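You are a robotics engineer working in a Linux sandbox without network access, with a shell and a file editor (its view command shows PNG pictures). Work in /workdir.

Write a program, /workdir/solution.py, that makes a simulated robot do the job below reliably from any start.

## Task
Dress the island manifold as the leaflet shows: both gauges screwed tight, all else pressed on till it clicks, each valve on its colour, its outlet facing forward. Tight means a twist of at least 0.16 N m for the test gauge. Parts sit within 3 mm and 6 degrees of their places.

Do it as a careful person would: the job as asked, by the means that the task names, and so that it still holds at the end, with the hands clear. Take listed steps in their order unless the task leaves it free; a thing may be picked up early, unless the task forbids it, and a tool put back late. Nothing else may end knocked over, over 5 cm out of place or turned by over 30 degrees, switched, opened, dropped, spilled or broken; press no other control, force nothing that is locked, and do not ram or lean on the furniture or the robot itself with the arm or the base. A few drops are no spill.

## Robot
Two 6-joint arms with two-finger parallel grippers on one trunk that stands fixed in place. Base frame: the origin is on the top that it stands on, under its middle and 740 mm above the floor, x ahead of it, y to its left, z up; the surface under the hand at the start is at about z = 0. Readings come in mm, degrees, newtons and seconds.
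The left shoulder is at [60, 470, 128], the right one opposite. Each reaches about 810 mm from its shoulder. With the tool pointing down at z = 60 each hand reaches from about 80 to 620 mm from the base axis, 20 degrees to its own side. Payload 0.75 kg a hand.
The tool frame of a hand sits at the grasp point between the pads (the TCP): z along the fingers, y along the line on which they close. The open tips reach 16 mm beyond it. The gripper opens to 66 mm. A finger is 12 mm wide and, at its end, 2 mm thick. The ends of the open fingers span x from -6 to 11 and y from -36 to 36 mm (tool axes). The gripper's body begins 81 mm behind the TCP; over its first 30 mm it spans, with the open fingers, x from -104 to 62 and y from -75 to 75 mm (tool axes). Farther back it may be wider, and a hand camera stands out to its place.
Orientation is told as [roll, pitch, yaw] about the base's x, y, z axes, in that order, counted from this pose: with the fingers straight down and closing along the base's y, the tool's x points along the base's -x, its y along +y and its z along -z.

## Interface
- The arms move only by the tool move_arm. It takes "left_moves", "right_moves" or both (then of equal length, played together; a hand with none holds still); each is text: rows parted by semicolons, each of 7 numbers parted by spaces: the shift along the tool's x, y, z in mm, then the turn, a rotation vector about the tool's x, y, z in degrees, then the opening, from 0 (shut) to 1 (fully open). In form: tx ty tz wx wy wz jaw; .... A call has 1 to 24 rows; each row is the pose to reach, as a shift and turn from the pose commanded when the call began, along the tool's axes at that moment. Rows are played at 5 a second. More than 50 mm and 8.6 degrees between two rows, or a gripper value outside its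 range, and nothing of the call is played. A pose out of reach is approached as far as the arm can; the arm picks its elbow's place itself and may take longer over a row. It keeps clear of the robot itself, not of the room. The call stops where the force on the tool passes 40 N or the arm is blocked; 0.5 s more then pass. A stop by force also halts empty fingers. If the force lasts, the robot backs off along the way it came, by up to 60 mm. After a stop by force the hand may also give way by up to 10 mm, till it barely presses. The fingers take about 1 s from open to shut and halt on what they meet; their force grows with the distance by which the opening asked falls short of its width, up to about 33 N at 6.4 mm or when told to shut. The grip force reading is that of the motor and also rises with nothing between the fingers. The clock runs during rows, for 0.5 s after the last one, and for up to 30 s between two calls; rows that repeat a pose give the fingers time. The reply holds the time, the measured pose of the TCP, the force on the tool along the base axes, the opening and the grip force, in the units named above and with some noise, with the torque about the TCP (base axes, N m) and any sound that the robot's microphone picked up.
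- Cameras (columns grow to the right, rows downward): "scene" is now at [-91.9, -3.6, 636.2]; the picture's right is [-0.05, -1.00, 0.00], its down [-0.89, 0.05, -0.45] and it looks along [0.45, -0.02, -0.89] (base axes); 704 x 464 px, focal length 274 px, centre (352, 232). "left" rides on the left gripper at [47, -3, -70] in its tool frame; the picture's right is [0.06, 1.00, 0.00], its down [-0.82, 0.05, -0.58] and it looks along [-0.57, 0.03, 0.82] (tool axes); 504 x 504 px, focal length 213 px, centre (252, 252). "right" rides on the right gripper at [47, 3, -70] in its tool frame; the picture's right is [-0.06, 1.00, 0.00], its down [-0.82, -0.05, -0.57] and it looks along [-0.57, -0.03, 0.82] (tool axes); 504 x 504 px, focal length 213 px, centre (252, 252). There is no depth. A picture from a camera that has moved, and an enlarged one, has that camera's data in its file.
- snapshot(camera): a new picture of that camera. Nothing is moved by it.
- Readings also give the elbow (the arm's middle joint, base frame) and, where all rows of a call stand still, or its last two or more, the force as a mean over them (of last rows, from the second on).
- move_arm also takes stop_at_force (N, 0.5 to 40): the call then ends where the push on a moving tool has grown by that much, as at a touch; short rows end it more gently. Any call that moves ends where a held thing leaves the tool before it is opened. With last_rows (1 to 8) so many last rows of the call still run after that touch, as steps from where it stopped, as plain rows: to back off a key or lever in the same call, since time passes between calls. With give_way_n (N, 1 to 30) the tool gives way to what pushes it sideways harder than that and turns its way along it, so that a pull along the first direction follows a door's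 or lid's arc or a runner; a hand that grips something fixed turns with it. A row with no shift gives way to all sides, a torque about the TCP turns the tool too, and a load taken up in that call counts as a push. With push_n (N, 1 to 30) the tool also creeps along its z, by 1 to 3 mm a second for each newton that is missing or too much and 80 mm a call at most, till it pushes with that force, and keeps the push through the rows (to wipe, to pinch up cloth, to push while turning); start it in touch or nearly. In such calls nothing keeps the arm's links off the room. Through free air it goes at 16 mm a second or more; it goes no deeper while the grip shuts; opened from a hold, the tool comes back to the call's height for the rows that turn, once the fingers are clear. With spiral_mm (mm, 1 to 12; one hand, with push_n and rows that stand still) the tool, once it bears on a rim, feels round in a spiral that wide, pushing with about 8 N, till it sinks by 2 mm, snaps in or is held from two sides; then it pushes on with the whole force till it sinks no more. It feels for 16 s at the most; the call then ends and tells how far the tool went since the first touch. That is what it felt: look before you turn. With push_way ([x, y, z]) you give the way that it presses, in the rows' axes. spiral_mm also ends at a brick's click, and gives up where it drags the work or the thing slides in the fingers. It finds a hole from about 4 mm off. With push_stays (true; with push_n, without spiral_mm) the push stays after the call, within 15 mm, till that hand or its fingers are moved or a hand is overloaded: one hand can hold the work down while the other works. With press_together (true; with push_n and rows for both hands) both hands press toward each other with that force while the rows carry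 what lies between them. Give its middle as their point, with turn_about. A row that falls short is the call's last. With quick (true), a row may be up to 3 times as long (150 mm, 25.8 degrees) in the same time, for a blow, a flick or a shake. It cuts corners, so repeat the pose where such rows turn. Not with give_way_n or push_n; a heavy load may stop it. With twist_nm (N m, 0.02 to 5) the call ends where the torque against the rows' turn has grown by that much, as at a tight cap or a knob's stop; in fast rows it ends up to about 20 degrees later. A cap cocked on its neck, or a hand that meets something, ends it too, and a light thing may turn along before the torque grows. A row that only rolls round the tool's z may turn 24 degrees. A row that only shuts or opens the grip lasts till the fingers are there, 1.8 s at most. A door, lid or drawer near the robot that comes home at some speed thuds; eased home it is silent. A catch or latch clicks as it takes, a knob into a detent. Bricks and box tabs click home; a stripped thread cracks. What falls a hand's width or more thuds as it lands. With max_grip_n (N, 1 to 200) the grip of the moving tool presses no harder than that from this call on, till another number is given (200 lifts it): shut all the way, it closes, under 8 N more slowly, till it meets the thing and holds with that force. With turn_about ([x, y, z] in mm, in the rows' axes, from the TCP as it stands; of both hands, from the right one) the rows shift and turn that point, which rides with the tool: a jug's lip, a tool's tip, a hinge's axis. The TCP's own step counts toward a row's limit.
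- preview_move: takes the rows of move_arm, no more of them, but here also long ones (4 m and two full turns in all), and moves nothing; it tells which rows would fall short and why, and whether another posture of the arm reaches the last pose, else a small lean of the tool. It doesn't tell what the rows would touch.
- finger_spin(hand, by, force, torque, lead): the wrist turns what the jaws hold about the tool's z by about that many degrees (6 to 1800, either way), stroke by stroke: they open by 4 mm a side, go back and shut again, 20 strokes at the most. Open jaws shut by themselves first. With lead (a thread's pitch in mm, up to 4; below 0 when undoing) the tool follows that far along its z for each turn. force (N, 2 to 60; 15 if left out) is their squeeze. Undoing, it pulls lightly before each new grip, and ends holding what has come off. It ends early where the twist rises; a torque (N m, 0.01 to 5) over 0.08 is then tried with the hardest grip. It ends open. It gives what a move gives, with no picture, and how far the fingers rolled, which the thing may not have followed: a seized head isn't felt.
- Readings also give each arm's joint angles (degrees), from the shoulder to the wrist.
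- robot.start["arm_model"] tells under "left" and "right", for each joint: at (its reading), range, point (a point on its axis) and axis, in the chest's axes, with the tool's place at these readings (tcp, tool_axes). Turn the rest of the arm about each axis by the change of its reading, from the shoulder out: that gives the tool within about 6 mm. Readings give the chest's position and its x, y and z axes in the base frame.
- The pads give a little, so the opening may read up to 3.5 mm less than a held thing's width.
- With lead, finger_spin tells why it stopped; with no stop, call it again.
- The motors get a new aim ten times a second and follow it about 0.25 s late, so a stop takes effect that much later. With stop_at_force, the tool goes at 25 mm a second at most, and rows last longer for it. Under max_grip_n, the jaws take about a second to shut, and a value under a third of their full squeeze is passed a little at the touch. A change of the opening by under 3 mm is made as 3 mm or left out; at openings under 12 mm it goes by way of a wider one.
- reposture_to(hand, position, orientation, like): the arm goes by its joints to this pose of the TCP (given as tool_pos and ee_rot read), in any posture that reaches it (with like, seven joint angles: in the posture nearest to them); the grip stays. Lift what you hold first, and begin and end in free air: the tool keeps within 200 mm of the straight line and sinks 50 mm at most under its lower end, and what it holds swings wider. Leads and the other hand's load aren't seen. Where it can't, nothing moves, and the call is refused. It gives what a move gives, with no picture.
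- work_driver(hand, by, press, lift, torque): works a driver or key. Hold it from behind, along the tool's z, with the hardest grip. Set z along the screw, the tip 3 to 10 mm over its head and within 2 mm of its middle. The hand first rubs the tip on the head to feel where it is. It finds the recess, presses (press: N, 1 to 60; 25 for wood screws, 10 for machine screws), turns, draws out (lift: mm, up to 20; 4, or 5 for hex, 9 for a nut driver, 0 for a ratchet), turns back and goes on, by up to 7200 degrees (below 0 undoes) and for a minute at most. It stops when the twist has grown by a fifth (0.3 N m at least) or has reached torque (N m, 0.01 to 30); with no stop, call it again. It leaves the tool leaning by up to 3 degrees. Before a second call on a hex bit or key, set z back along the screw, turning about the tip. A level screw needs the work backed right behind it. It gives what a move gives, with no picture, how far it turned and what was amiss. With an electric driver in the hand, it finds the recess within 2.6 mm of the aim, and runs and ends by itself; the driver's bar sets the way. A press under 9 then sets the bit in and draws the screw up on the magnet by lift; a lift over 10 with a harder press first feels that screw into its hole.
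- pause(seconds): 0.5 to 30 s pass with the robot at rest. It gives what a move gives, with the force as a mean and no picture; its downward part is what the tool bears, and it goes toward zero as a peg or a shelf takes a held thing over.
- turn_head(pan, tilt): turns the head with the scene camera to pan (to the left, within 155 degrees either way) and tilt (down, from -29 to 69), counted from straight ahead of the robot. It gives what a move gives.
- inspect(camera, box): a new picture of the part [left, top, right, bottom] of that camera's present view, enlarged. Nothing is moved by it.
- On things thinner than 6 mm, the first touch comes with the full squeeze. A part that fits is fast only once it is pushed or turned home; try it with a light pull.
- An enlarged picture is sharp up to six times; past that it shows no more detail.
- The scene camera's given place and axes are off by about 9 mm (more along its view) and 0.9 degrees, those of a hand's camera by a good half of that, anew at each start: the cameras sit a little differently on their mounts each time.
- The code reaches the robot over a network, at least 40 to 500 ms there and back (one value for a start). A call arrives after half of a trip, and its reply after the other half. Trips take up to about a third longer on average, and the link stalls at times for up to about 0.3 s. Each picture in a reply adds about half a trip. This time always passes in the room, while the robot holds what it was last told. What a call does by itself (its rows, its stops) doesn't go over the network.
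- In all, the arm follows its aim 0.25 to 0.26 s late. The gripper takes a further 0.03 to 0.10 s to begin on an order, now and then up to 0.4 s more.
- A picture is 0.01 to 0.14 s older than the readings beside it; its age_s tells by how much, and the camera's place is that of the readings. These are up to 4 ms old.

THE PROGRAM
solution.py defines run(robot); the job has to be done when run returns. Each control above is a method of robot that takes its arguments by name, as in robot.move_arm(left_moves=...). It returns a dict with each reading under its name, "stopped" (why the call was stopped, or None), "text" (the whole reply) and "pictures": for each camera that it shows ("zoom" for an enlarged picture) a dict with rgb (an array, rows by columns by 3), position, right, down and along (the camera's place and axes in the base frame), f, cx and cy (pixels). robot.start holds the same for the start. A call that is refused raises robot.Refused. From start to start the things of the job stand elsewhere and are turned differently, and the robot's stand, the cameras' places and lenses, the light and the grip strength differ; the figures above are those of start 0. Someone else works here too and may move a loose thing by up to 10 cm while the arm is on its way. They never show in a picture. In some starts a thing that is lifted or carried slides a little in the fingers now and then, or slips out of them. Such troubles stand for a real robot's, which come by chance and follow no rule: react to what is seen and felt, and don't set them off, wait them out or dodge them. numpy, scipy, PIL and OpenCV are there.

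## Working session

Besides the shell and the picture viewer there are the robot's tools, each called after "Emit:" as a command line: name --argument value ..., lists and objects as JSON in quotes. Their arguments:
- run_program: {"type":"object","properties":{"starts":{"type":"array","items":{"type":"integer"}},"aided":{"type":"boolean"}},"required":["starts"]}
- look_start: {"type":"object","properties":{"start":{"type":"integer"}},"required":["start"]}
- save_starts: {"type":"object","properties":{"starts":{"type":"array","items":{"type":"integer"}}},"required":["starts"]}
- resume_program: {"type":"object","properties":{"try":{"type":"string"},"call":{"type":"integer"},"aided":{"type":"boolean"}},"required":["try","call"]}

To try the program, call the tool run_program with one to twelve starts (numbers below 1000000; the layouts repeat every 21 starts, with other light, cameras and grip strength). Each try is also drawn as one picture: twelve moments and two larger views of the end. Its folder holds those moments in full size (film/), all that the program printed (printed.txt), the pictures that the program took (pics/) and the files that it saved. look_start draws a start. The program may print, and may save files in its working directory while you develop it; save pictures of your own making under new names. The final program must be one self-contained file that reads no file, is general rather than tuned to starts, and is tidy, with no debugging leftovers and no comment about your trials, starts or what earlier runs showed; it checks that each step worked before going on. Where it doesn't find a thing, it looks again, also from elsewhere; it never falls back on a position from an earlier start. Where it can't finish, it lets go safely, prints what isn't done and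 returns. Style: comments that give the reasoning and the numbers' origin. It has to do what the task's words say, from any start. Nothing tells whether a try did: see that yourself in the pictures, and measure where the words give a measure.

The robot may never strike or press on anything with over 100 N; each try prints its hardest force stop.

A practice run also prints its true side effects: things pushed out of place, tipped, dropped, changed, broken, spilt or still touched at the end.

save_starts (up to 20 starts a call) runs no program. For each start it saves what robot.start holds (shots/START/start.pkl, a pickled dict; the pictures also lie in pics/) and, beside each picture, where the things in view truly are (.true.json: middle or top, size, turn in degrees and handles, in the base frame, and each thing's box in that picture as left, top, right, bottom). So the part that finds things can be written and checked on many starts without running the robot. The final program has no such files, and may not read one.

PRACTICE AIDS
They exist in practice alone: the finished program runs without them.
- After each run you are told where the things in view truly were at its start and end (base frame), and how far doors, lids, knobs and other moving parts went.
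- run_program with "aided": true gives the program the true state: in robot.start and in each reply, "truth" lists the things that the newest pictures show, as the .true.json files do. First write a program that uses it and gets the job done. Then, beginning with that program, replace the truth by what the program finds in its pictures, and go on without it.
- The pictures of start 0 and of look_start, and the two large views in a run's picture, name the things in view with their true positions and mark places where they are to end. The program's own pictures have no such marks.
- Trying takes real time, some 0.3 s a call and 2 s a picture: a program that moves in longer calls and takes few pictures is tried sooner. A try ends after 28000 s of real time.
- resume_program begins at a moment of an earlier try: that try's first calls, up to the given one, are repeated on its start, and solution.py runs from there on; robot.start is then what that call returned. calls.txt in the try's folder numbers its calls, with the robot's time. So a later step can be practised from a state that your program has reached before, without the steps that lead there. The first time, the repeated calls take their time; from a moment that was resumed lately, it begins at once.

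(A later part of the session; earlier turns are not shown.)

Emit:
run_program --starts '[40,41,54,37,58,61,62,56,57,42,44,45]'

```text
start 40: the program ran to its end; ended at 1611 s after 980 calls; force stops 0; side effects: none; picture: runs/030_start40/film.png
truly, at the start (base frame, mm): red banded valve middle [155.0, 298.0, 12.0], turned 127.0 degrees; red handwheel middle [130.0, 102.0, 10.0], turned -141.0 degrees; yellow banded valve middle [406.0, 296.0, 12.0], turned -38.0 degrees; red handwheel middle [155.0, 27.0, 10.0], turned -144.0 degrees; blue banded valve middle [518.0, 343.0, 12.0], turned -112.0 degrees; blue handwheel middle [443.0, -204.0, 10.0], turned 42.0 degrees; green banded valve middle [394.0, 216.0, 12.0], turned 73.0 degrees; blue handwheel middle [255.0, -175.0, 10.0], turned 117.0 degrees; white banded valve middle [159.0, 189.0, 12.0], turned -50.0 degrees; blue handwheel middle [185.0, -185.0, 10.0], turned 155.0 degrees; test gauge middle [189.0, -275.0, 25.0], turned 2.0 degrees; water hammer arrester middle [232.0, 423.0, 13.0], turned -15.0 degrees; red supply pipe middle [353.0, 449.0, 61.0], turned -91.0 degrees; test gauge middle [164.0, -69.0, 25.0], turned 168.0 degrees; water hammer arrester middle [401.0, -114.0, 13.0], turned -109.0 degrees; blue supply pipe middle [353.0, 393.0, 61.0], turned -91.0 degrees
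truly, at the end (base frame, mm): red banded valve middle [304.0, 25.0, 98.0], turned -91.0 degrees; red handwheel middle [311.0, 26.0, 128.0], turned -133.0 degrees; yellow banded valve middle [305.0, -35.0, 98.0], turned -90.0 degrees; red handwheel middle [312.0, -35.0, 128.0], turned -148.0 degrees; blue banded valve middle [221.0, 25.0, 98.0], turned -89.0 degrees; blue handwheel middle [228.0, 25.0, 128.0], turned 17.0 degrees; green banded valve middle [221.0, -35.0, 98.0], turned -90.0 degrees; blue handwheel middle [228.0, -95.0, 128.0], turned 12.0 degrees; white banded valve middle [221.0, -95.0, 98.0], turned -91.0 degrees; blue handwheel middle [228.0, -35.0, 128.0], turned -142.0 degrees; test gauge middle [228.0, 150.0, 91.0], turned -43.0 degrees; water hammer arrester middle [228.0, 85.0, 113.0], turned 108.0 degrees; red supply pipe middle [312.0, 210.0, 121.0], turned 76.0 degrees; test gauge middle [312.0, 150.0, 91.0], turned 47.0 degrees; water hammer arrester middle [312.0, 85.0, 113.0], turned -71.0 degrees; blue supply pipe middle [228.0, 210.0, 121.0], turned 91.0 degrees
980 The manifold is dressed.
calls 980 pics 275 sim 1611 cpu 183 real 1997

start 41: the program ran to its end; ended at 1788 s after 968 calls; force stops 0; side effects: none; picture: runs/030_start41/film.png
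truly, at the start (base frame, mm): red banded valve middle [329.0, 420.0, 12.0], turned -156.0 degrees; red handwheel middle [427.0, -442.0, 10.0], turned -69.0 degrees; yellow banded valve middle [195.0, -2.0, 12.0], turned 86.0 degrees; red handwheel middle [364.0, -305.0, 10.0], turned 127.0 degrees; blue banded valve middle [156.0, 177.0, 12.0], turned -156.0 degrees; blue handwheel middle [213.0, -451.0, 10.0], turned 34.0 degrees; green banded valve middle [102.0, 69.0, 12.0], turned -129.0 degrees; blue handwheel middle [362.0, -229.0, 10.0], turned -73.0 degrees; white banded valve middle [223.0, 423.0, 12.0], turned -129.0 degrees; blue handwheel middle [429.0, 72.0, 10.0], turned -34.0 degrees; test gauge middle [266.0, -266.0, 25.0], turned 19.0 degrees; water hammer arrester middle [-4.0, 228.0, 13.0], turned 112.0 degrees; red supply pipe middle [453.0, 377.0, 61.0], turned -101.0 degrees; test gauge middle [184.0, -149.0, 25.0], turned -174.0 degrees; water hammer arrester middle [116.0, -181.0, 13.0], turned 79.0 degrees; blue supply pipe middle [443.0, 322.0, 61.0], turned -101.0 degrees
truly, at the end (base frame, mm): red banded valve middle [355.0, -25.0, 98.0], turned -89.0 degrees; red handwheel middle [362.0, -25.0, 128.0], turned -112.0 degrees; yellow banded valve middle [354.0, -85.0, 98.0], turned -89.0 degrees; red handwheel middle [361.0, -85.0, 128.0], turned -152.0 degrees; blue banded valve middle [271.0, -25.0, 98.0], turned -90.0 degrees; blue handwheel middle [278.0, -145.0, 128.0], turned -39.0 degrees; green banded valve middle [271.0, -85.0, 98.0], turned -91.0 degrees; blue handwheel middle [278.0, -25.0, 128.0], turned -111.0 degrees; white banded valve middle [271.0, -145.0, 98.0], turned -89.0 degrees; blue handwheel middle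 [278.0, -85.0, 128.0], turned 38.0 degrees; test gauge middle [278.0, 100.0, 91.0], turned 16.0 degrees; water hammer arrester middle [278.0, 35.0, 113.0], turned -78.0 degrees; red supply pipe middle [362.0, 160.0, 121.0], turned 66.0 degrees; test gauge middle [362.0, 100.0, 91.0], turned 59.0 degrees; water hammer arrester middle [362.0, 35.0, 113.0], turned -176.0 degrees; blue supply pipe middle [278.0, 160.0, 121.0], turned -83.0 degrees
968 The manifold is dressed.
calls 968 pics 269 sim 1788 cpu 185 real 2166

start 54: the program ran to its end; ended at 1750 s after 930 calls; force stops 0; side effects: none; picture: runs/030_start54/film.png
truly, at the start (base frame, mm): red banded valve middle [502.0, 466.0, 12.0], turned -91.0 degrees; red handwheel middle [452.0, -115.0, 10.0], turned -44.0 degrees; yellow banded valve middle [434.0, -36.0, 12.0], turned 120.0 degrees; red handwheel middle [208.0, 137.0, 10.0], turned -3.0 degrees; blue banded valve middle [255.0, 432.0, 12.0], turned 164.0 degrees; blue handwheel middle [224.0, -332.0, 10.0], turned -110.0 degrees; green banded valve middle [513.0, 335.0, 12.0], turned -33.0 degrees; blue handwheel middle [118.0, -328.0, 10.0], turned 53.0 degrees; white banded valve middle [259.0, 281.0, 12.0], turned -154.0 degrees; blue handwheel middle [403.0, -331.0, 10.0], turned -108.0 degrees; test gauge middle [528.0, -345.0, 25.0], turned 158.0 degrees; water hammer arrester middle [52.0, 225.0, 13.0], turned 71.0 degrees; red supply pipe middle [385.0, 394.0, 61.0], turned -82.0 degrees; test gauge middle [397.0, -219.0, 25.0], turned 108.0 degrees; water hammer arrester middle [312.0, -251.0, 13.0], turned 63.0 degrees; blue supply pipe middle [392.0, 338.0, 61.0], turned -82.0 degrees
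truly, at the end (base frame, mm): red banded valve middle [354.0, -25.0, 98.0], turned -90.0 degrees; red handwheel middle [362.0, -85.0, 128.0], turned 84.0 degrees; yellow banded valve middle [355.0, -85.0, 98.0], turned -91.0 degrees; red handwheel middle [361.0, -24.0, 128.0], turned -95.0 degrees; blue banded valve middle [271.0, -25.0, 98.0], turned -90.0 degrees; blue handwheel middle [278.0, -85.0, 128.0], turned -5.0 degrees; green banded valve middle [271.0, -85.0, 98.0], turned -90.0 degrees; blue handwheel middle [278.0, -145.0, 128.0], turned 138.0 degrees; white banded valve middle [271.0, -145.0, 98.0], turned -89.0 degrees; blue handwheel middle [278.0, -25.0, 128.0], turned 19.0 degrees; test gauge middle [278.0, 100.0, 91.0], turned -143.0 degrees; water hammer arrester middle [278.0, 35.0, 113.0], turned -176.0 degrees; red supply pipe middle [362.0, 160.0, 121.0], turned -127.0 degrees; test gauge middle [362.0, 100.0, 91.0], turned -50.0 degrees; water hammer arrester middle [362.0, 35.0, 113.0], turned -178.0 degrees; blue supply pipe middle [278.0, 160.0, 121.0], turned -98.0 degrees
287 back cap: the cap has slid in the fingers
930 The manifold is dressed.
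calls 930 pics 261 sim 1750 cpu 172 real 2090

start 37: the program ran to its end; ended at 1723 s after 943 calls; force stops 0; side effects: none; picture: runs/030_start37/film.png
truly, at the start (base frame, mm): red banded valve middle [324.0, 262.0, 12.0], turned -91.0 degrees; red handwheel middle [564.0, -499.0, 10.0], turned 98.0 degrees; yellow banded valve middle [211.0, 397.0, 12.0], turned -5.0 degrees; red handwheel middle [156.0, 35.0, 10.0], turned 68.0 degrees; blue banded valve middle [297.0, 190.0, 12.0], turned 24.0 degrees; blue handwheel middle [171.0, -137.0, 10.0], turned -137.0 degrees; green banded valve middle [393.0, 383.0, 12.0], turned 71.0 degrees; blue handwheel middle [233.0, -428.0, 10.0], turned -55.0 degrees; white banded valve middle [32.0, 85.0, 12.0], turned 69.0 degrees; blue handwheel middle [438.0, -196.0, 10.0], turned 9.0 degrees; test gauge middle [412.0, -291.0, 25.0], turned -161.0 degrees; water hammer arrester middle [220.0, 291.0, 13.0], turned 98.0 degrees; red supply pipe middle [434.0, 315.0, 61.0], turned -85.0 degrees; test gauge middle [195.0, -508.0, 25.0], turned 85.0 degrees; water hammer arrester middle [474.0, -384.0, 13.0], turned 50.0 degrees; blue supply pipe middle [439.0, 259.0, 61.0], turned -85.0 degrees
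truly, at the end (base frame, mm): red banded valve middle [355.0, -75.0, 98.0], turned -90.0 degrees; red handwheel middle [362.0, -75.0, 128.0], turned -65.0 degrees; yellow banded valve middle [355.0, -135.0, 98.0], turned -90.0 degrees; red handwheel middle [362.0, -135.0, 128.0], turned -111.0 degrees; blue banded valve middle [271.0, -75.0, 98.0], turned -89.0 degrees; blue handwheel middle [278.0, -75.0, 128.0], turned -80.0 degrees; green banded valve middle [271.0, -135.0, 98.0], turned -90.0 degrees; blue handwheel middle [278.0, -135.0, 128.0], turned 73.0 degrees; white banded valve middle [271.0, -195.0, 98.0], turned -88.0 degrees; blue handwheel middle [278.0, -195.0, 128.0], turned -178.0 degrees; test gauge middle [362.0, 50.0, 91.0], turned 20.0 degrees; water hammer arrester middle [362.0, -15.0, 113.0], turned -180.0 degrees; red supply pipe middle [362.0, 110.0, 121.0], turned -100.0 degrees; test gauge middle [278.0, 50.0, 91.0], turned -4.0 degrees; water hammer arrester middle [278.0, -15.0, 113.0], turned -154.0 degrees; blue supply pipe middle [278.0, 110.0, 121.0], turned -33.0 degrees
943 The manifold is dressed.
calls 943 pics 263 sim 1722 cpu 174 real 2093

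start 58: the program ran to its end; ended at 1546 s after 931 calls; force stops 0; side effects: none; picture: runs/030_start58/film.png
truly, at the start (base frame, mm): red banded valve middle [324.0, 262.0, 12.0], turned -91.0 degrees; red handwheel middle [564.0, -499.0, 10.0], turned 98.0 degrees; yellow banded valve middle [211.0, 397.0, 12.0], turned -5.0 degrees; red handwheel middle [156.0, 35.0, 10.0], turned 68.0 degrees; blue banded valve middle [297.0, 190.0, 12.0], turned 24.0 degrees; blue handwheel middle [171.0, -137.0, 10.0], turned -137.0 degrees; green banded valve middle [393.0, 383.0, 12.0], turned 71.0 degrees; blue handwheel middle [233.0, -428.0, 10.0], turned -55.0 degrees; white banded valve middle [32.0, 85.0, 12.0], turned 69.0 degrees; blue handwheel middle [438.0, -196.0, 10.0], turned 9.0 degrees; test gauge middle [412.0, -291.0, 25.0], turned -161.0 degrees; water hammer arrester middle [220.0, 291.0, 13.0], turned 98.0 degrees; red supply pipe middle [434.0, 315.0, 61.0], turned -85.0 degrees; test gauge middle [195.0, -508.0, 25.0], turned 85.0 degrees; water hammer arrester middle [474.0, -384.0, 13.0], turned 50.0 degrees; blue supply pipe middle [439.0, 259.0, 61.0], turned -85.0 degrees
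truly, at the end (base frame, mm): red banded valve middle [355.0, -75.0, 98.0], turned -90.0 degrees; red handwheel middle [362.0, -75.0, 128.0], turned -66.0 degrees; yellow banded valve middle [355.0, -135.0, 98.0], turned -91.0 degrees; red handwheel middle [362.0, -135.0, 128.0], turned -111.0 degrees; blue banded valve middle [271.0, -75.0, 98.0], turned -90.0 degrees; blue handwheel middle [278.0, -75.0, 128.0], turned -15.0 degrees; green banded valve middle [271.0, -135.0, 98.0], turned -89.0 degrees; blue handwheel middle [278.0, -135.0, 128.0], turned 82.0 degrees; white banded valve middle [271.0, -195.0, 98.0], turned -87.0 degrees; blue handwheel middle [278.0, -195.0, 128.0], turned -35.0 degrees; test gauge middle [362.0, 50.0, 91.0], turned 166.0 degrees; water hammer arrester middle [362.0, -15.0, 113.0], turned -179.0 degrees; red supply pipe middle [362.0, 110.0, 121.0], turned -123.0 degrees; test gauge middle [278.0, 50.0, 91.0], turned 89.0 degrees; water hammer arrester middle [278.0, -15.0, 113.0], turned 93.0 degrees; blue supply pipe middle [278.0, 110.0, 121.0], turned 111.0 degrees
554 front blue valve: the left arm was stopped: stopped in row 3 (left hand): the held thing left the tool; the co
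931 The manifold is dressed.
calls 931 pics 258 sim 1546 cpu 165 real 1952

start 61: the program ran to its end; ended at 1767 s after 969 calls; force stops 0; side effects: none; picture: runs/030_start61/film.png
truly, at the start (base frame, mm): red banded valve middle [155.0, 298.0, 12.0], turned 127.0 degrees; red handwheel middle [130.0, 102.0, 10.0], turned -141.0 degrees; yellow banded valve middle [406.0, 296.0, 12.0], turned -38.0 degrees; red handwheel middle [155.0, 27.0, 10.0], turned -144.0 degrees; blue banded valve middle [518.0, 343.0, 12.0], turned -112.0 degrees; blue handwheel middle [443.0, -204.0, 10.0], turned 42.0 degrees; green banded valve middle [394.0, 216.0, 12.0], turned 73.0 degrees; blue handwheel middle [255.0, -175.0, 10.0], turned 117.0 degrees; white banded valve middle [159.0, 189.0, 12.0], turned -50.0 degrees; blue handwheel middle [185.0, -185.0, 10.0], turned 155.0 degrees; test gauge middle [189.0, -275.0, 25.0], turned 2.0 degrees; water hammer arrester middle [232.0, 423.0, 13.0], turned -15.0 degrees; red supply pipe middle [353.0, 449.0, 61.0], turned -91.0 degrees; test gauge middle [164.0, -69.0, 25.0], turned 168.0 degrees; water hammer arrester middle [401.0, -114.0, 13.0], turned -109.0 degrees; blue supply pipe middle [353.0, 393.0, 61.0], turned -91.0 degrees
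truly, at the end (base frame, mm): red banded valve middle [304.0, 25.0, 98.0], turned -91.0 degrees; red handwheel middle [311.0, 26.0, 128.0], turned -97.0 degrees; yellow banded valve middle [305.0, -35.0, 98.0], turned -90.0 degrees; red handwheel middle [312.0, -35.0, 128.0], turned -172.0 degrees; blue banded valve middle [221.0, 25.0, 98.0], turned -91.0 degrees; blue handwheel middle [228.0, 25.0, 128.0], turned 27.0 degrees; green banded valve middle [221.0, -35.0, 98.0], turned -90.0 degrees; blue handwheel middle [228.0, -95.0, 128.0], turned -142.0 degrees; white banded valve middle [221.0, -95.0, 98.0], turned -92.0 degrees; blue handwheel middle [228.0, -35.0, 128.0], turned -145.0 degrees; test gauge middle [228.0, 150.0, 91.0], turned 162.0 degrees; water hammer arrester middle [228.0, 85.0, 113.0], turned 48.0 degrees; red supply pipe middle [312.0, 210.0, 121.0], turned 74.0 degrees; test gauge middle [312.0, 150.0, 91.0], turned 111.0 degrees; water hammer arrester middle [312.0, 85.0, 113.0], turned -71.0 degrees; blue supply pipe middle [228.0, 210.0, 121.0], turned -91.0 degrees
969 The manifold is dressed.
calls 969 pics 263 sim 1767 cpu 175 real 2081

start 62: the program ran to its end; ended at 3246 s after 1509 calls; force stops 2, the hardest at 43 N; side effects: none; picture: runs/030_start62/film.png
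truly, at the start (base frame, mm): red banded valve middle [329.0, 420.0, 12.0], turned -156.0 degrees; red handwheel middle [427.0, -442.0, 10.0], turned -69.0 degrees; yellow banded valve middle [195.0, -2.0, 12.0], turned 86.0 degrees; red handwheel middle [364.0, -305.0, 10.0], turned 127.0 degrees; blue banded valve middle [156.0, 177.0, 12.0], turned -156.0 degrees; blue handwheel middle [213.0, -451.0, 10.0], turned 34.0 degrees; green banded valve middle [102.0, 69.0, 12.0], turned -129.0 degrees; blue handwheel middle [362.0, -229.0, 10.0], turned -73.0 degrees; white banded valve middle [223.0, 423.0, 12.0], turned -129.0 degrees; blue handwheel middle [429.0, 72.0, 10.0], turned -34.0 degrees; test gauge middle [266.0, -266.0, 25.0], turned 19.0 degrees; water hammer arrester middle [-4.0, 228.0, 13.0], turned 112.0 degrees; red supply pipe middle [453.0, 377.0, 61.0], turned -101.0 degrees; test gauge middle [184.0, -149.0, 25.0], turned -174.0 degrees; water hammer arrester middle [116.0, -181.0, 13.0], turned 79.0 degrees; blue supply pipe middle [443.0, 322.0, 61.0], turned -101.0 degrees
truly, at the end (base frame, mm): red banded valve middle [355.0, -25.0, 98.0], turned -89.0 degrees; red handwheel middle [362.0, -25.0, 128.0], turned 70.0 degrees; yellow banded valve middle [355.0, -85.0, 98.0], turned -90.0 degrees; red handwheel middle [362.0, -85.0, 128.0], turned -155.0 degrees; blue banded valve middle [271.0, -25.0, 98.0], turned -89.0 degrees; blue handwheel middle [278.0, -83.0, 128.0], turned -155.0 degrees; green banded valve middle [271.0, -84.0, 98.0], turned -89.0 degrees; blue handwheel middle [278.0, -25.0, 128.0], turned -109.0 degrees; white banded valve middle [270.0, -145.0, 99.0], turned -86.0 degrees; blue handwheel middle [276.0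, -144.0, 130.0], turned -92.0 degrees; test gauge middle [278.0, 100.0, 91.0], turned 114.0 degrees; water hammer arrester middle [362.0, 35.0, 113.0], turned -93.0 degrees; red supply pipe middle [362.0, 160.0, 121.0], turned 67.0 degrees; test gauge middle [362.0, 100.0, 91.0], turned 138.0 degrees; water hammer arrester middle [278.0, 35.0, 113.0], turned 169.0 degrees; blue supply pipe middle [278.0, 160.0, 121.0], turned -67.0 degrees
688 front arrester: no arrester is in sight
797 front arrester: no arrester is in sight
1381 front blue handwheel on the white valve: the left arm was stopped: stopped in row 3 (left hand): the force on 
1465 front arrester: no arrester is in sight
1509 The manifold is dressed.
calls 1509 pics 506 sim 3246 cpu 433 real 3465

start 56: the program ran to its end; ended at 1477 s after 897 calls; force stops 0; side effects: none; picture: runs/030_start56/film.png
truly, at the start (base frame, mm): red banded valve middle [331.0, 583.0, 12.0], turned 135.0 degrees; red handwheel middle [125.0, -60.0, 10.0], turned -53.0 degrees; yellow banded valve middle [460.0, 498.0, 12.0], turned -38.0 degrees; red handwheel middle [332.0, -206.0, 10.0], turned -89.0 degrees; blue banded valve middle [235.0, 307.0, 12.0], turned 164.0 degrees; blue handwheel middle [483.0, -463.0, 10.0], turned 46.0 degrees; green banded valve middle [105.0, 215.0, 12.0], turned 100.0 degrees; blue handwheel middle [130.0, -127.0, 10.0], turned 7.0 degrees; white banded valve middle [412.0, 410.0, 12.0], turned 35.0 degrees; blue handwheel middle [164.0, 58.0, 10.0], turned 89.0 degrees; test gauge middle [393.0, -351.0, 25.0], turned -138.0 degrees; water hammer arrester middle [210.0, 526.0, 13.0], turned -164.0 degrees; red supply pipe middle [294.0, 453.0, 61.0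], turned -71.0 degrees; test gauge middle [407.0, -260.0, 25.0], turned -53.0 degrees; water hammer arrester middle [281.0, -369.0, 13.0], turned -165.0 degrees; blue supply pipe middle [312.0, 400.0, 61.0], turned -71.0 degrees
truly, at the end (base frame, mm): red banded valve middle [355.0, 25.0, 98.0], turned -91.0 degrees; red handwheel middle [362.0, 25.0, 128.0], turned 21.0 degrees; yellow banded valve middle [355.0, -35.0, 98.0], turned -90.0 degrees; red handwheel middle [362.0, -35.0, 128.0], turned -164.0 degrees; blue banded valve middle [271.0, 25.0, 98.0], turned -90.0 degrees; blue handwheel middle [278.0, -35.0, 128.0], turned 146.0 degrees; green banded valve middle [271.0, -35.0, 98.0], turned -90.0 degrees; blue handwheel middle [278.0, -95.0, 128.0], turned 81.0 degrees; white banded valve middle [271.0, -95.0, 98.0], turned -91.0 degrees; blue handwheel middle [278.0, 25.0, 128.0], turned 149.0 degrees; test gauge middle [278.0, 150.0, 91.0], turned -56.0 degrees; water hammer arrester middle [278.0, 85.0, 113.0], turned -109.0 degrees; red supply pipe middle [362.0, 210.0, 121.0], turned 125.0 degrees; test gauge middle [362.0, 150.0, 91.0], turned 37.0 degrees; water hammer arrester middle [362.0, 85.0, 113.0], turned 179.0 degrees; blue supply pipe middle [278.0, 210.0, 121.0], turned -152.0 degrees
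897 The manifold is dressed.
calls 897 pics 256 sim 1477 cpu 161 real 1871

start 57: the program ran to its end; ended at 1517 s after 927 calls; force stops 0; side effects: none; picture: runs/030_start57/film.png
truly, at the start (base frame, mm): red banded valve middle [384.0, 462.0, 12.0], turned 133.0 degrees; red handwheel middle [551.0, -348.0, 10.0], turned -178.0 degrees; yellow banded valve middle [201.0, 131.0, 12.0], turned 20.0 degrees; red handwheel middle [168.0, 41.0, 10.0], turned -49.0 degrees; blue banded valve middle [497.0, 335.0, 12.0], turned 88.0 degrees; blue handwheel middle [388.0, -327.0, 10.0], turned 28.0 degrees; green banded valve middle [119.0, 317.0, 12.0], turned 132.0 degrees; blue handwheel middle [288.0, -306.0, 10.0], turned 175.0 degrees; white banded valve middle [308.0, 385.0, 12.0], turned -15.0 degrees; blue handwheel middle [207.0, -214.0, 10.0], turned -119.0 degrees; test gauge middle [424.0, -236.0, 25.0], turned 79.0 degrees; water hammer arrester middle [288.0, 265.0, 13.0], turned 140.0 degrees; red supply pipe middle [394.0, 315.0, 61.0], turned -90.0 degrees; test gauge middle [256.0, -479.0, 25.0], turned 4.0 degrees; water hammer arrester middle [146.0, -336.0, 13.0], turned -23.0 degrees; blue supply pipe middle [394.0, 259.0, 61.0], turned -90.0 degrees
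truly, at the end (base frame, mm): red banded valve middle [355.0, -25.0, 98.0], turned -90.0 degrees; red handwheel middle [362.0, -26.0, 128.0], turned -88.0 degrees; yellow banded valve middle [355.0, -85.0, 98.0], turned -91.0 degrees; red handwheel middle [363.0, -85.0, 128.0], turned 117.0 degrees; blue banded valve middle [271.0, -25.0, 98.0], turned -90.0 degrees; blue handwheel middle [278.0, -25.0, 128.0], turned 148.0 degrees; green banded valve middle [271.0, -85.0, 98.0], turned -90.0 degrees; blue handwheel middle [278.0, -85.0, 128.0], turned -72.0 degrees; white banded valve middle [270.0, -145.0, 98.0], turned -92.0 degrees; blue handwheel middle [277.0, -146.0, 128.0], turned 17.0 degrees; test gauge middle [362.0, 100.0, 91.0], turned -79.0 degrees; water hammer arrester middle [278.0, 35.0, 113.0], turned 164.0 degrees; red supply pipe middle [362.0, 160.0, 121.0], turned -119.0 degrees; test gauge middle [278.0, 100.0, 91.0], turned 36.0 degrees; water hammer arrester middle [362.0, 35.0, 113.0], turned -77.0 degrees; blue supply pipe middle [278.0, 160.0, 121.0], turned 115.0 degrees
303 back cap: the cap has slid in the fingers
927 The manifold is dressed.
calls 927 pics 256 sim 1517 cpu 154 real 1863

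start 42: the program ran to its end; ended at 1727 s after 917 calls; force stops 0; side effects: none; picture: runs/030_start42/film.png
truly, at the start (base frame, mm): red banded valve middle [196.0, 140.0, 12.0], turned 121.0 degrees; red handwheel middle [361.0, -358.0, 10.0], turned 97.0 degrees; yellow banded valve middle [199.0, 319.0, 12.0], turned 101.0 degrees; red handwheel middle [200.0, -312.0, 10.0], turned -168.0 degrees; blue banded valve middle [565.0, 450.0, 12.0], turned -124.0 degrees; blue handwheel middle [435.0, -336.0, 10.0], turned 113.0 degrees; green banded valve middle [335.0, 238.0, 12.0], turned -119.0 degrees; blue handwheel middle [235.0, -384.0, 10.0], turned 101.0 degrees; white banded valve middle [448.0, 151.0, 12.0], turned 79.0 degrees; blue handwheel middle [123.0, -93.0, 10.0], turned 165.0 degrees; test gauge middle [496.0, -447.0, 25.0], turned -107.0 degrees; water hammer arrester middle [275.0, 421.0, 13.0], turned 43.0 degrees; red supply pipe middle [507.0, 348.0, 61.0], turned -105.0 degrees; test gauge middle [301.0, -214.0, 25.0], turned -82.0 degrees; water hammer arrester middle [450.0, -202.0, 13.0], turned -105.0 degrees; blue supply pipe middle [493.0, 294.0, 61.0], turned -105.0 degrees
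truly, at the end (base frame, mm): red banded valve middle [354.0, -25.0, 98.0], turned -91.0 degrees; red handwheel middle [361.0, -26.0, 128.0], turned -129.0 degrees; yellow banded valve middle [355.0, -85.0, 98.0], turned -90.0 degrees; red handwheel middle [362.0, -85.0, 128.0], turned -110.0 degrees; blue banded valve middle [271.0, -25.0, 98.0], turned -91.0 degrees; blue handwheel middle [278.0, -25.0, 128.0], turned -125.0 degrees; green banded valve middle [271.0, -85.0, 98.0], turned -89.0 degrees; blue handwheel middle [278.0, -145.0, 128.0], turned -126.0 degrees; white banded valve middle [271.0, -145.0, 98.0], turned -89.0 degrees; blue handwheel middle [278.0, -85.0, 128.0], turned -142.0 degrees; test gauge middle [278.0, 100.0, 91.0], turned -83.0 degrees; water hammer arrester middle [362.0, 35.0, 113.0], turned 180.0 degrees; red supply pipe middle [362.0, 160.0, 121.0], turned 61.0 degrees; test gauge middle [362.0, 100.0, 91.0], turned 50.0 degrees; water hammer arrester middle [278.0, 35.0, 113.0], turned -166.0 degrees; blue supply pipe middle [278.0, 160.0, 121.0], turned -132.0 degrees
917 The manifold is dressed.
calls 917 pics 255 sim 1727 cpu 162 real 2063

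start 44: the program ran to its end; ended at 1542 s after 927 calls; force stops 0; side effects: none; picture: runs/030_start44/film.png
truly, at the start (base frame, mm): red banded valve middle [225.0, 304.0, 12.0], turned -106.0 degrees; red handwheel middle [65.0, -178.0, 10.0], turned 159.0 degrees; yellow banded valve middle [163.0, -41.0, 12.0], turned 48.0 degrees; red handwheel middle [558.0, -250.0, 10.0], turned -82.0 degrees; blue banded valve middle [395.0, 526.0, 12.0], turned 75.0 degrees; blue handwheel middle [138.0, -124.0, 10.0], turned 149.0 degrees; green banded valve middle [130.0, 219.0, 12.0], turned 92.0 degrees; blue handwheel middle [201.0, -269.0, 10.0], turned 14.0 degrees; white banded valve middle [198.0, 51.0, 12.0], turned -56.0 degrees; blue handwheel middle [305.0, -392.0, 10.0], turned -56.0 degrees; test gauge middle [335.0, -257.0, 25.0], turned 137.0 degrees; water hammer arrester middle [296.0, 230.0, 13.0], turned 176.0 degrees; red supply pipe middle [392.0, 341.0, 61.0], turned -89.0 degrees; test gauge middle [441.0, -451.0, 25.0], turned 130.0 degrees; water hammer arrester middle [216.0, -395.0, 13.0], turned 96.0 degrees; blue supply pipe middle [393.0, 285.0, 61.0], turned -89.0 degrees
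truly, at the end (base frame, mm): red banded valve middle [355.0, -25.0, 98.0], turned -89.0 degrees; red handwheel middle [362.0, -25.0, 128.0], turned 9.0 degrees; yellow banded valve middle [355.0, -85.0, 98.0], turned -90.0 degrees; red handwheel middle [362.0, -85.0, 128.0], turned -53.0 degrees; blue banded valve middle [271.0, -25.0, 98.0], turned -90.0 degrees; blue handwheel middle [278.0, -24.0, 128.0], turned -153.0 degrees; green banded valve middle [271.0, -85.0, 98.0], turned -89.0 degrees; blue handwheel middle [278.0, -145.0, 128.0], turned 120.0 degrees; white banded valve middle [271.0, -145.0, 98.0], turned -90.0 degrees; blue handwheel middle [278.0, -85.0, 128.0], turned 83.0 degrees; test gauge middle [362.0, 100.0, 91.0], turned 23.0 degrees; water hammer arrester middle [278.0, 35.0, 113.0], turned -91.0 degrees; red supply pipe middle [362.0, 160.0, 121.0], turned -111.0 degrees; test gauge middle [278.0, 100.0, 91.0], turned -120.0 degrees; water hammer arrester middle [362.0, 35.0, 113.0], turned -173.0 degrees; blue supply pipe middle [278.0, 160.0, 121.0], turned 115.0 degrees
927 The manifold is dressed.
calls 927 pics 260 sim 1542 cpu 168 real 1945

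start 45: the program ran to its end; ended at 1779 s after 946 calls; force stops 0; side effects: none; picture: runs/030_start45/film.png
truly, at the start (base frame, mm): red banded valve middle [418.0, 249.0, 12.0], turned 94.0 degrees; red handwheel middle [190.0, 103.0, 10.0], turned 92.0 degrees; yellow banded valve middle [507.0, 236.0, 12.0], turned 133.0 degrees; red handwheel middle [103.0, 49.0, 10.0], turned -103.0 degrees; blue banded valve middle [146.0, 273.0, 12.0], turned 97.0 degrees; blue handwheel middle [196.0, -73.0, 10.0], turned -144.0 degrees; green banded valve middle [203.0, 388.0, 12.0], turned -160.0 degrees; blue handwheel middle [108.0, -180.0, 10.0], turned 34.0 degrees; white banded valve middle [496.0, 491.0, 12.0], turned -133.0 degrees; blue handwheel middle [404.0, -305.0, 10.0], turned -39.0 degrees; test gauge middle [353.0, -479.0, 25.0], turned -99.0 degrees; water hammer arrester middle [327.0, 366.0, 13.0], turned -85.0 degrees; red supply pipe middle [415.0, 389.0, 61.0], turned -84.0 degrees; test gauge middle [362.0, -209.0, 25.0], turned 29.0 degrees; water hammer arrester middle [244.0, -267.0, 13.0], turned -24.0 degrees; blue supply pipe middle [420.0, 333.0, 61.0], turned -84.0 degrees
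truly, at the end (base frame, mm): red banded valve middle [355.0, -25.0, 98.0], turned -90.0 degrees; red handwheel middle [362.0, -86.0, 128.0], turned -172.0 degrees; yellow banded valve middle [355.0, -85.0, 98.0], turned -89.0 degrees; red handwheel middle [362.0, -25.0, 128.0], turned 160.0 degrees; blue banded valve middle [271.0, -25.0, 98.0], turned -90.0 degrees; blue handwheel middle [277.0, -146.0, 128.0], turned -20.0 degrees; green banded valve middle [271.0, -85.0, 98.0], turned -88.0 degrees; blue handwheel middle [278.0, -25.0, 128.0], turned 92.0 degrees; white banded valve middle [270.0, -145.0, 98.0], turned -91.0 degrees; blue handwheel middle [278.0, -85.0, 128.0], turned 30.0 degrees; test gauge middle [362.0, 100.0, 91.0], turned -180.0 degrees; water hammer arrester middle [278.0, 35.0, 113.0], turned 15.0 degrees; red supply pipe middle [362.0, 160.0, 121.0], turned -122.0 degrees; test gauge middle [278.0, 100.0, 91.0], turned -16.0 degrees; water hammer arrester middle [362.0, 35.0, 113.0], turned -78.0 degrees; blue supply pipe middle [278.0, 160.0, 121.0], turned 89.0 degrees
946 The manifold is dressed.
calls 946 pics 260 sim 1778 cpu 170 real 2085
```

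```bash
cd /workdir; ls; wc -l src/*.py
```

```text
dev
pics
runs
shots
solution.py
src
src_v2
src_v3
start0
    93 src/a_geom.py
   136 src/b_shape.py
    42 src/b_solid.py
    29 src/c_colours.py
   156 src/c_things.py
   228 src/d_see.py
   125 src/e_body.py
   181 src/f_arm.py
   214 src/g_world.py
   132 src/h_measure.py
   310 src/i_find.py
   278 src/j_plan.py
   166 src/k_handle.py
   252 src/l_fit.py
   162 src/m_job.py
  2504 total
```

```bash
cd /workdir/dev; export OMP_NUM_THREADS=1 OPENBLAS_NUM_THREADS=1; python3 ana.py 030_start62 | cut -c1-200 | tail -150
```

```text
46   82 take blue handwheel [432, 70, 10] ('left', 81) | calls 6 pics 1 sim 38 cpu 4
52  120 take blue handwheel [433, 70, 10] ('left', 82) | calls 10 pics 3 sim 24 cpu 2
62  144 set_down blue handwheel [432, 71, 10]  | calls 9 pics 1 sim 21 cpu 6
71  165 take gauge [186, -151, 25] ('right', 49) | calls 11 pics 3 sim 28 cpu 1
82  193 set_down gauge [186, -150, 25]  | calls 7 pics 1 sim 16 cpu 4
89  209 take gauge [90, -75, 25] ('left', 10) | calls 11 pics 1 sim 31 cpu 4
100  240 take gauge [90, -77, 25] ('left', 10) | calls 6 pics 1 sim 16 cpu 4
106  256 take gauge [90, -77, 25] ('left', 12) | calls 12 pics 3 sim 24 cpu 1
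118  281 fit_part gauge [90, -77, 25]  | calls 47 pics 8 sim 96 cpu 6
165  377 take gauge [268, -268, 25] ('right', 56) | calls 11 pics 3 sim 25 cpu 2
176  401 set_down gauge [266, -267, 25]  | calls 7 pics 1 sim 19 cpu 1
183  420 take gauge [89, -74, 25] ('left', 10) | calls 13 pics 3 sim 29 cpu 1
196  449 fit_part gauge [90, -76, 25]  | calls 40 pics 8 sim 80 cpu 4
236  529 take red pipe [457, 375, 61] ('left', 8) | calls 14 pics 3 sim 31 cpu 0
250  560 fit_part red pipe [455, 375, 61]  | calls 27 pics 8 sim 47 cpu 3
277  607 take blue pipe [447, 320, 61] ('left', 7) | calls 12 pics 3 sim 22 cpu 0
289  629 fit_part blue pipe [444, 320, 61]  | calls 26 pics 8 sim 42 cpu 3
315  672 take cap [362, -469, 15] ('right', 12) | calls 11 pics 3 sim 20 cpu 1
326  692 fit_part cap [360, -468, 15]  | calls 27 pics 8 sim 49 cpu 4
353  741 take arrester [118, -183, 12] ('left', 32) | calls 15 pics 9 sim 21 cpu 5
368  762 take arrester [119, -184, 12] ('left', 32) | calls 90 pics 39 sim 216 cpu 28
458  978 take arrester [0, 226, 12] ('left', 50) | calls 96 pics 40 sim 224 cpu 28
554 1202 take arrester [16, 160, 12] ('left', 35) | calls 10 pics 3 sim 20 cpu 1
564 1222 fit_part arrester [17, 161, 12]  | calls 124 pics 46 sim 264 cpu 33
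688 SAY front arrester: no arrester is in sight | calls 2 pics 1
690 1490 take arrester [119, -182, 12] ('left', 32) | calls 12 pics 9 sim 12 cpu 4
702 1503 take arrester [119, -184, 12] ('left', 32) | calls 95 pics 39 sim 249 cpu 49
797 SAY front arrester: no arrester is in sight | calls 2 pics 1
799 1756 take arrester [119, -182, 12] ('left', 32) | calls 12 pics 9 sim 14 cpu 9
811 1770 take arrester [119, -184, 12] ('left', 32) | calls 91 pics 37 sim 247 cpu 53
902 2017 take red valve [338, 423, 12] ('left', 49) | calls 10 pics 3 sim 24 cpu 2
912 2041 hand_over red valve [336, 423, 12] ('right', 45) | calls 15 pics 4 sim 35 cpu 1
927 2076 fit_part red valve [336, 423, 12]  | calls 22 pics 8 sim 40 cpu 7
949 2115 take yellow valve [200, -10, 12] ('left', 49) | calls 13 pics 3 sim 29 cpu 2
962 2145 hand_over yellow valve [200, -10, 12] ('right', 44) | calls 24 pics 5 sim 57 cpu 2
986 2202 fit_part yellow valve [200, -10, 12]  | calls 23 pics 8 sim 35 cpu 5
1009 2237 take blue valve [164, 181, 12] ('left', 54) | calls 13 pics 3 sim 29 cpu 1
1022 2266 hand_over blue valve [164, 181, 12] ('right', 49) | calls 15 pics 4 sim 31 cpu 1
1037 2297 fit_part blue valve [164, 181, 12]  | calls 30 pics 8 sim 54 cpu 6
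1067 2350 take green valve [107, 74, 12] ('left', 48) | calls 13 pics 3 sim 30 cpu 2
1080 2381 hand_over green valve [108, 74, 12] ('right', 44) | calls 19 pics 5 sim 40 cpu 1
1099 2421 fit_part green valve [108, 74, 12]  | calls 26 pics 8 sim 45 cpu 6
1125 2466 take white valve [228, 428, 12] ('left', 49) | calls 13 pics 3 sim 27 cpu 1
1138 2492 hand_over white valve [226, 428, 12] ('right', 44) | calls 17 pics 4 sim 39 cpu 1
1155 2531 fit_part white valve [226, 428, 12]  | calls 31 pics 8 sim 57 cpu 6
1186 2588 take red handwheel [429, -445, 10] ('right', 13) | calls 11 pics 3 sim 22 cpu 1
1197 2610 fit_part red handwheel [426, -444, 10]  | calls 32 pics 8 sim 57 cpu 4
1229 2668 take red handwheel [366, -307, 10] ('right', 11) | calls 11 pics 3 sim 19 cpu 1
1240 2687 fit_part red handwheel [364, -306, 10]  | calls 28 pics 8 sim 45 cpu 7
1268 2732 take blue handwheel [364, -231, 10] ('right', 13) | calls 14 pics 3 sim 29 cpu 1
1282 2761 fit_part blue handwheel [363, -231, 10]  | calls 26 pics 8 sim 42 cpu 6
1308 2802 take blue handwheel [264, 299, 12] ('left', 16) | calls 4 pics 1 sim 10 cpu 1
1312 2812 take blue handwheel [214, -452, 10] ('right', 19) | calls 10 pics 3 sim 19 cpu 1
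1322 2832 fit_part blue handwheel [213, -451, 10]  | calls 20 pics 8 sim 33 cpu 7
1342 2865 take blue handwheel [257, 293, 10] ('left', 40) | calls 12 pics 3 sim 30 cpu 1
1354 2894 fit_part blue handwheel [258, 294, 10]  | calls 27 pics 6 sim 52 cpu 5
1381 SAY front blue handwheel on the white valve: the left arm was stopped: stopped in row 3 (left hand): the force on the tool passed its limit at 43 N (the r | calls 84 pics 34
1465 SAY front arrester: no arrester is in sight | calls 2 pics 1
1467 3158 take arrester [119, -182, 12] ('right', 31) | calls 11 pics 3 sim 25 cpu 2
1478 3182 fit_part arrester [118, -181, 12]  | calls 31 pics 8 sim 63 cpu 9
1509 SAY The manifold is dressed. | calls 0 pics 0
```

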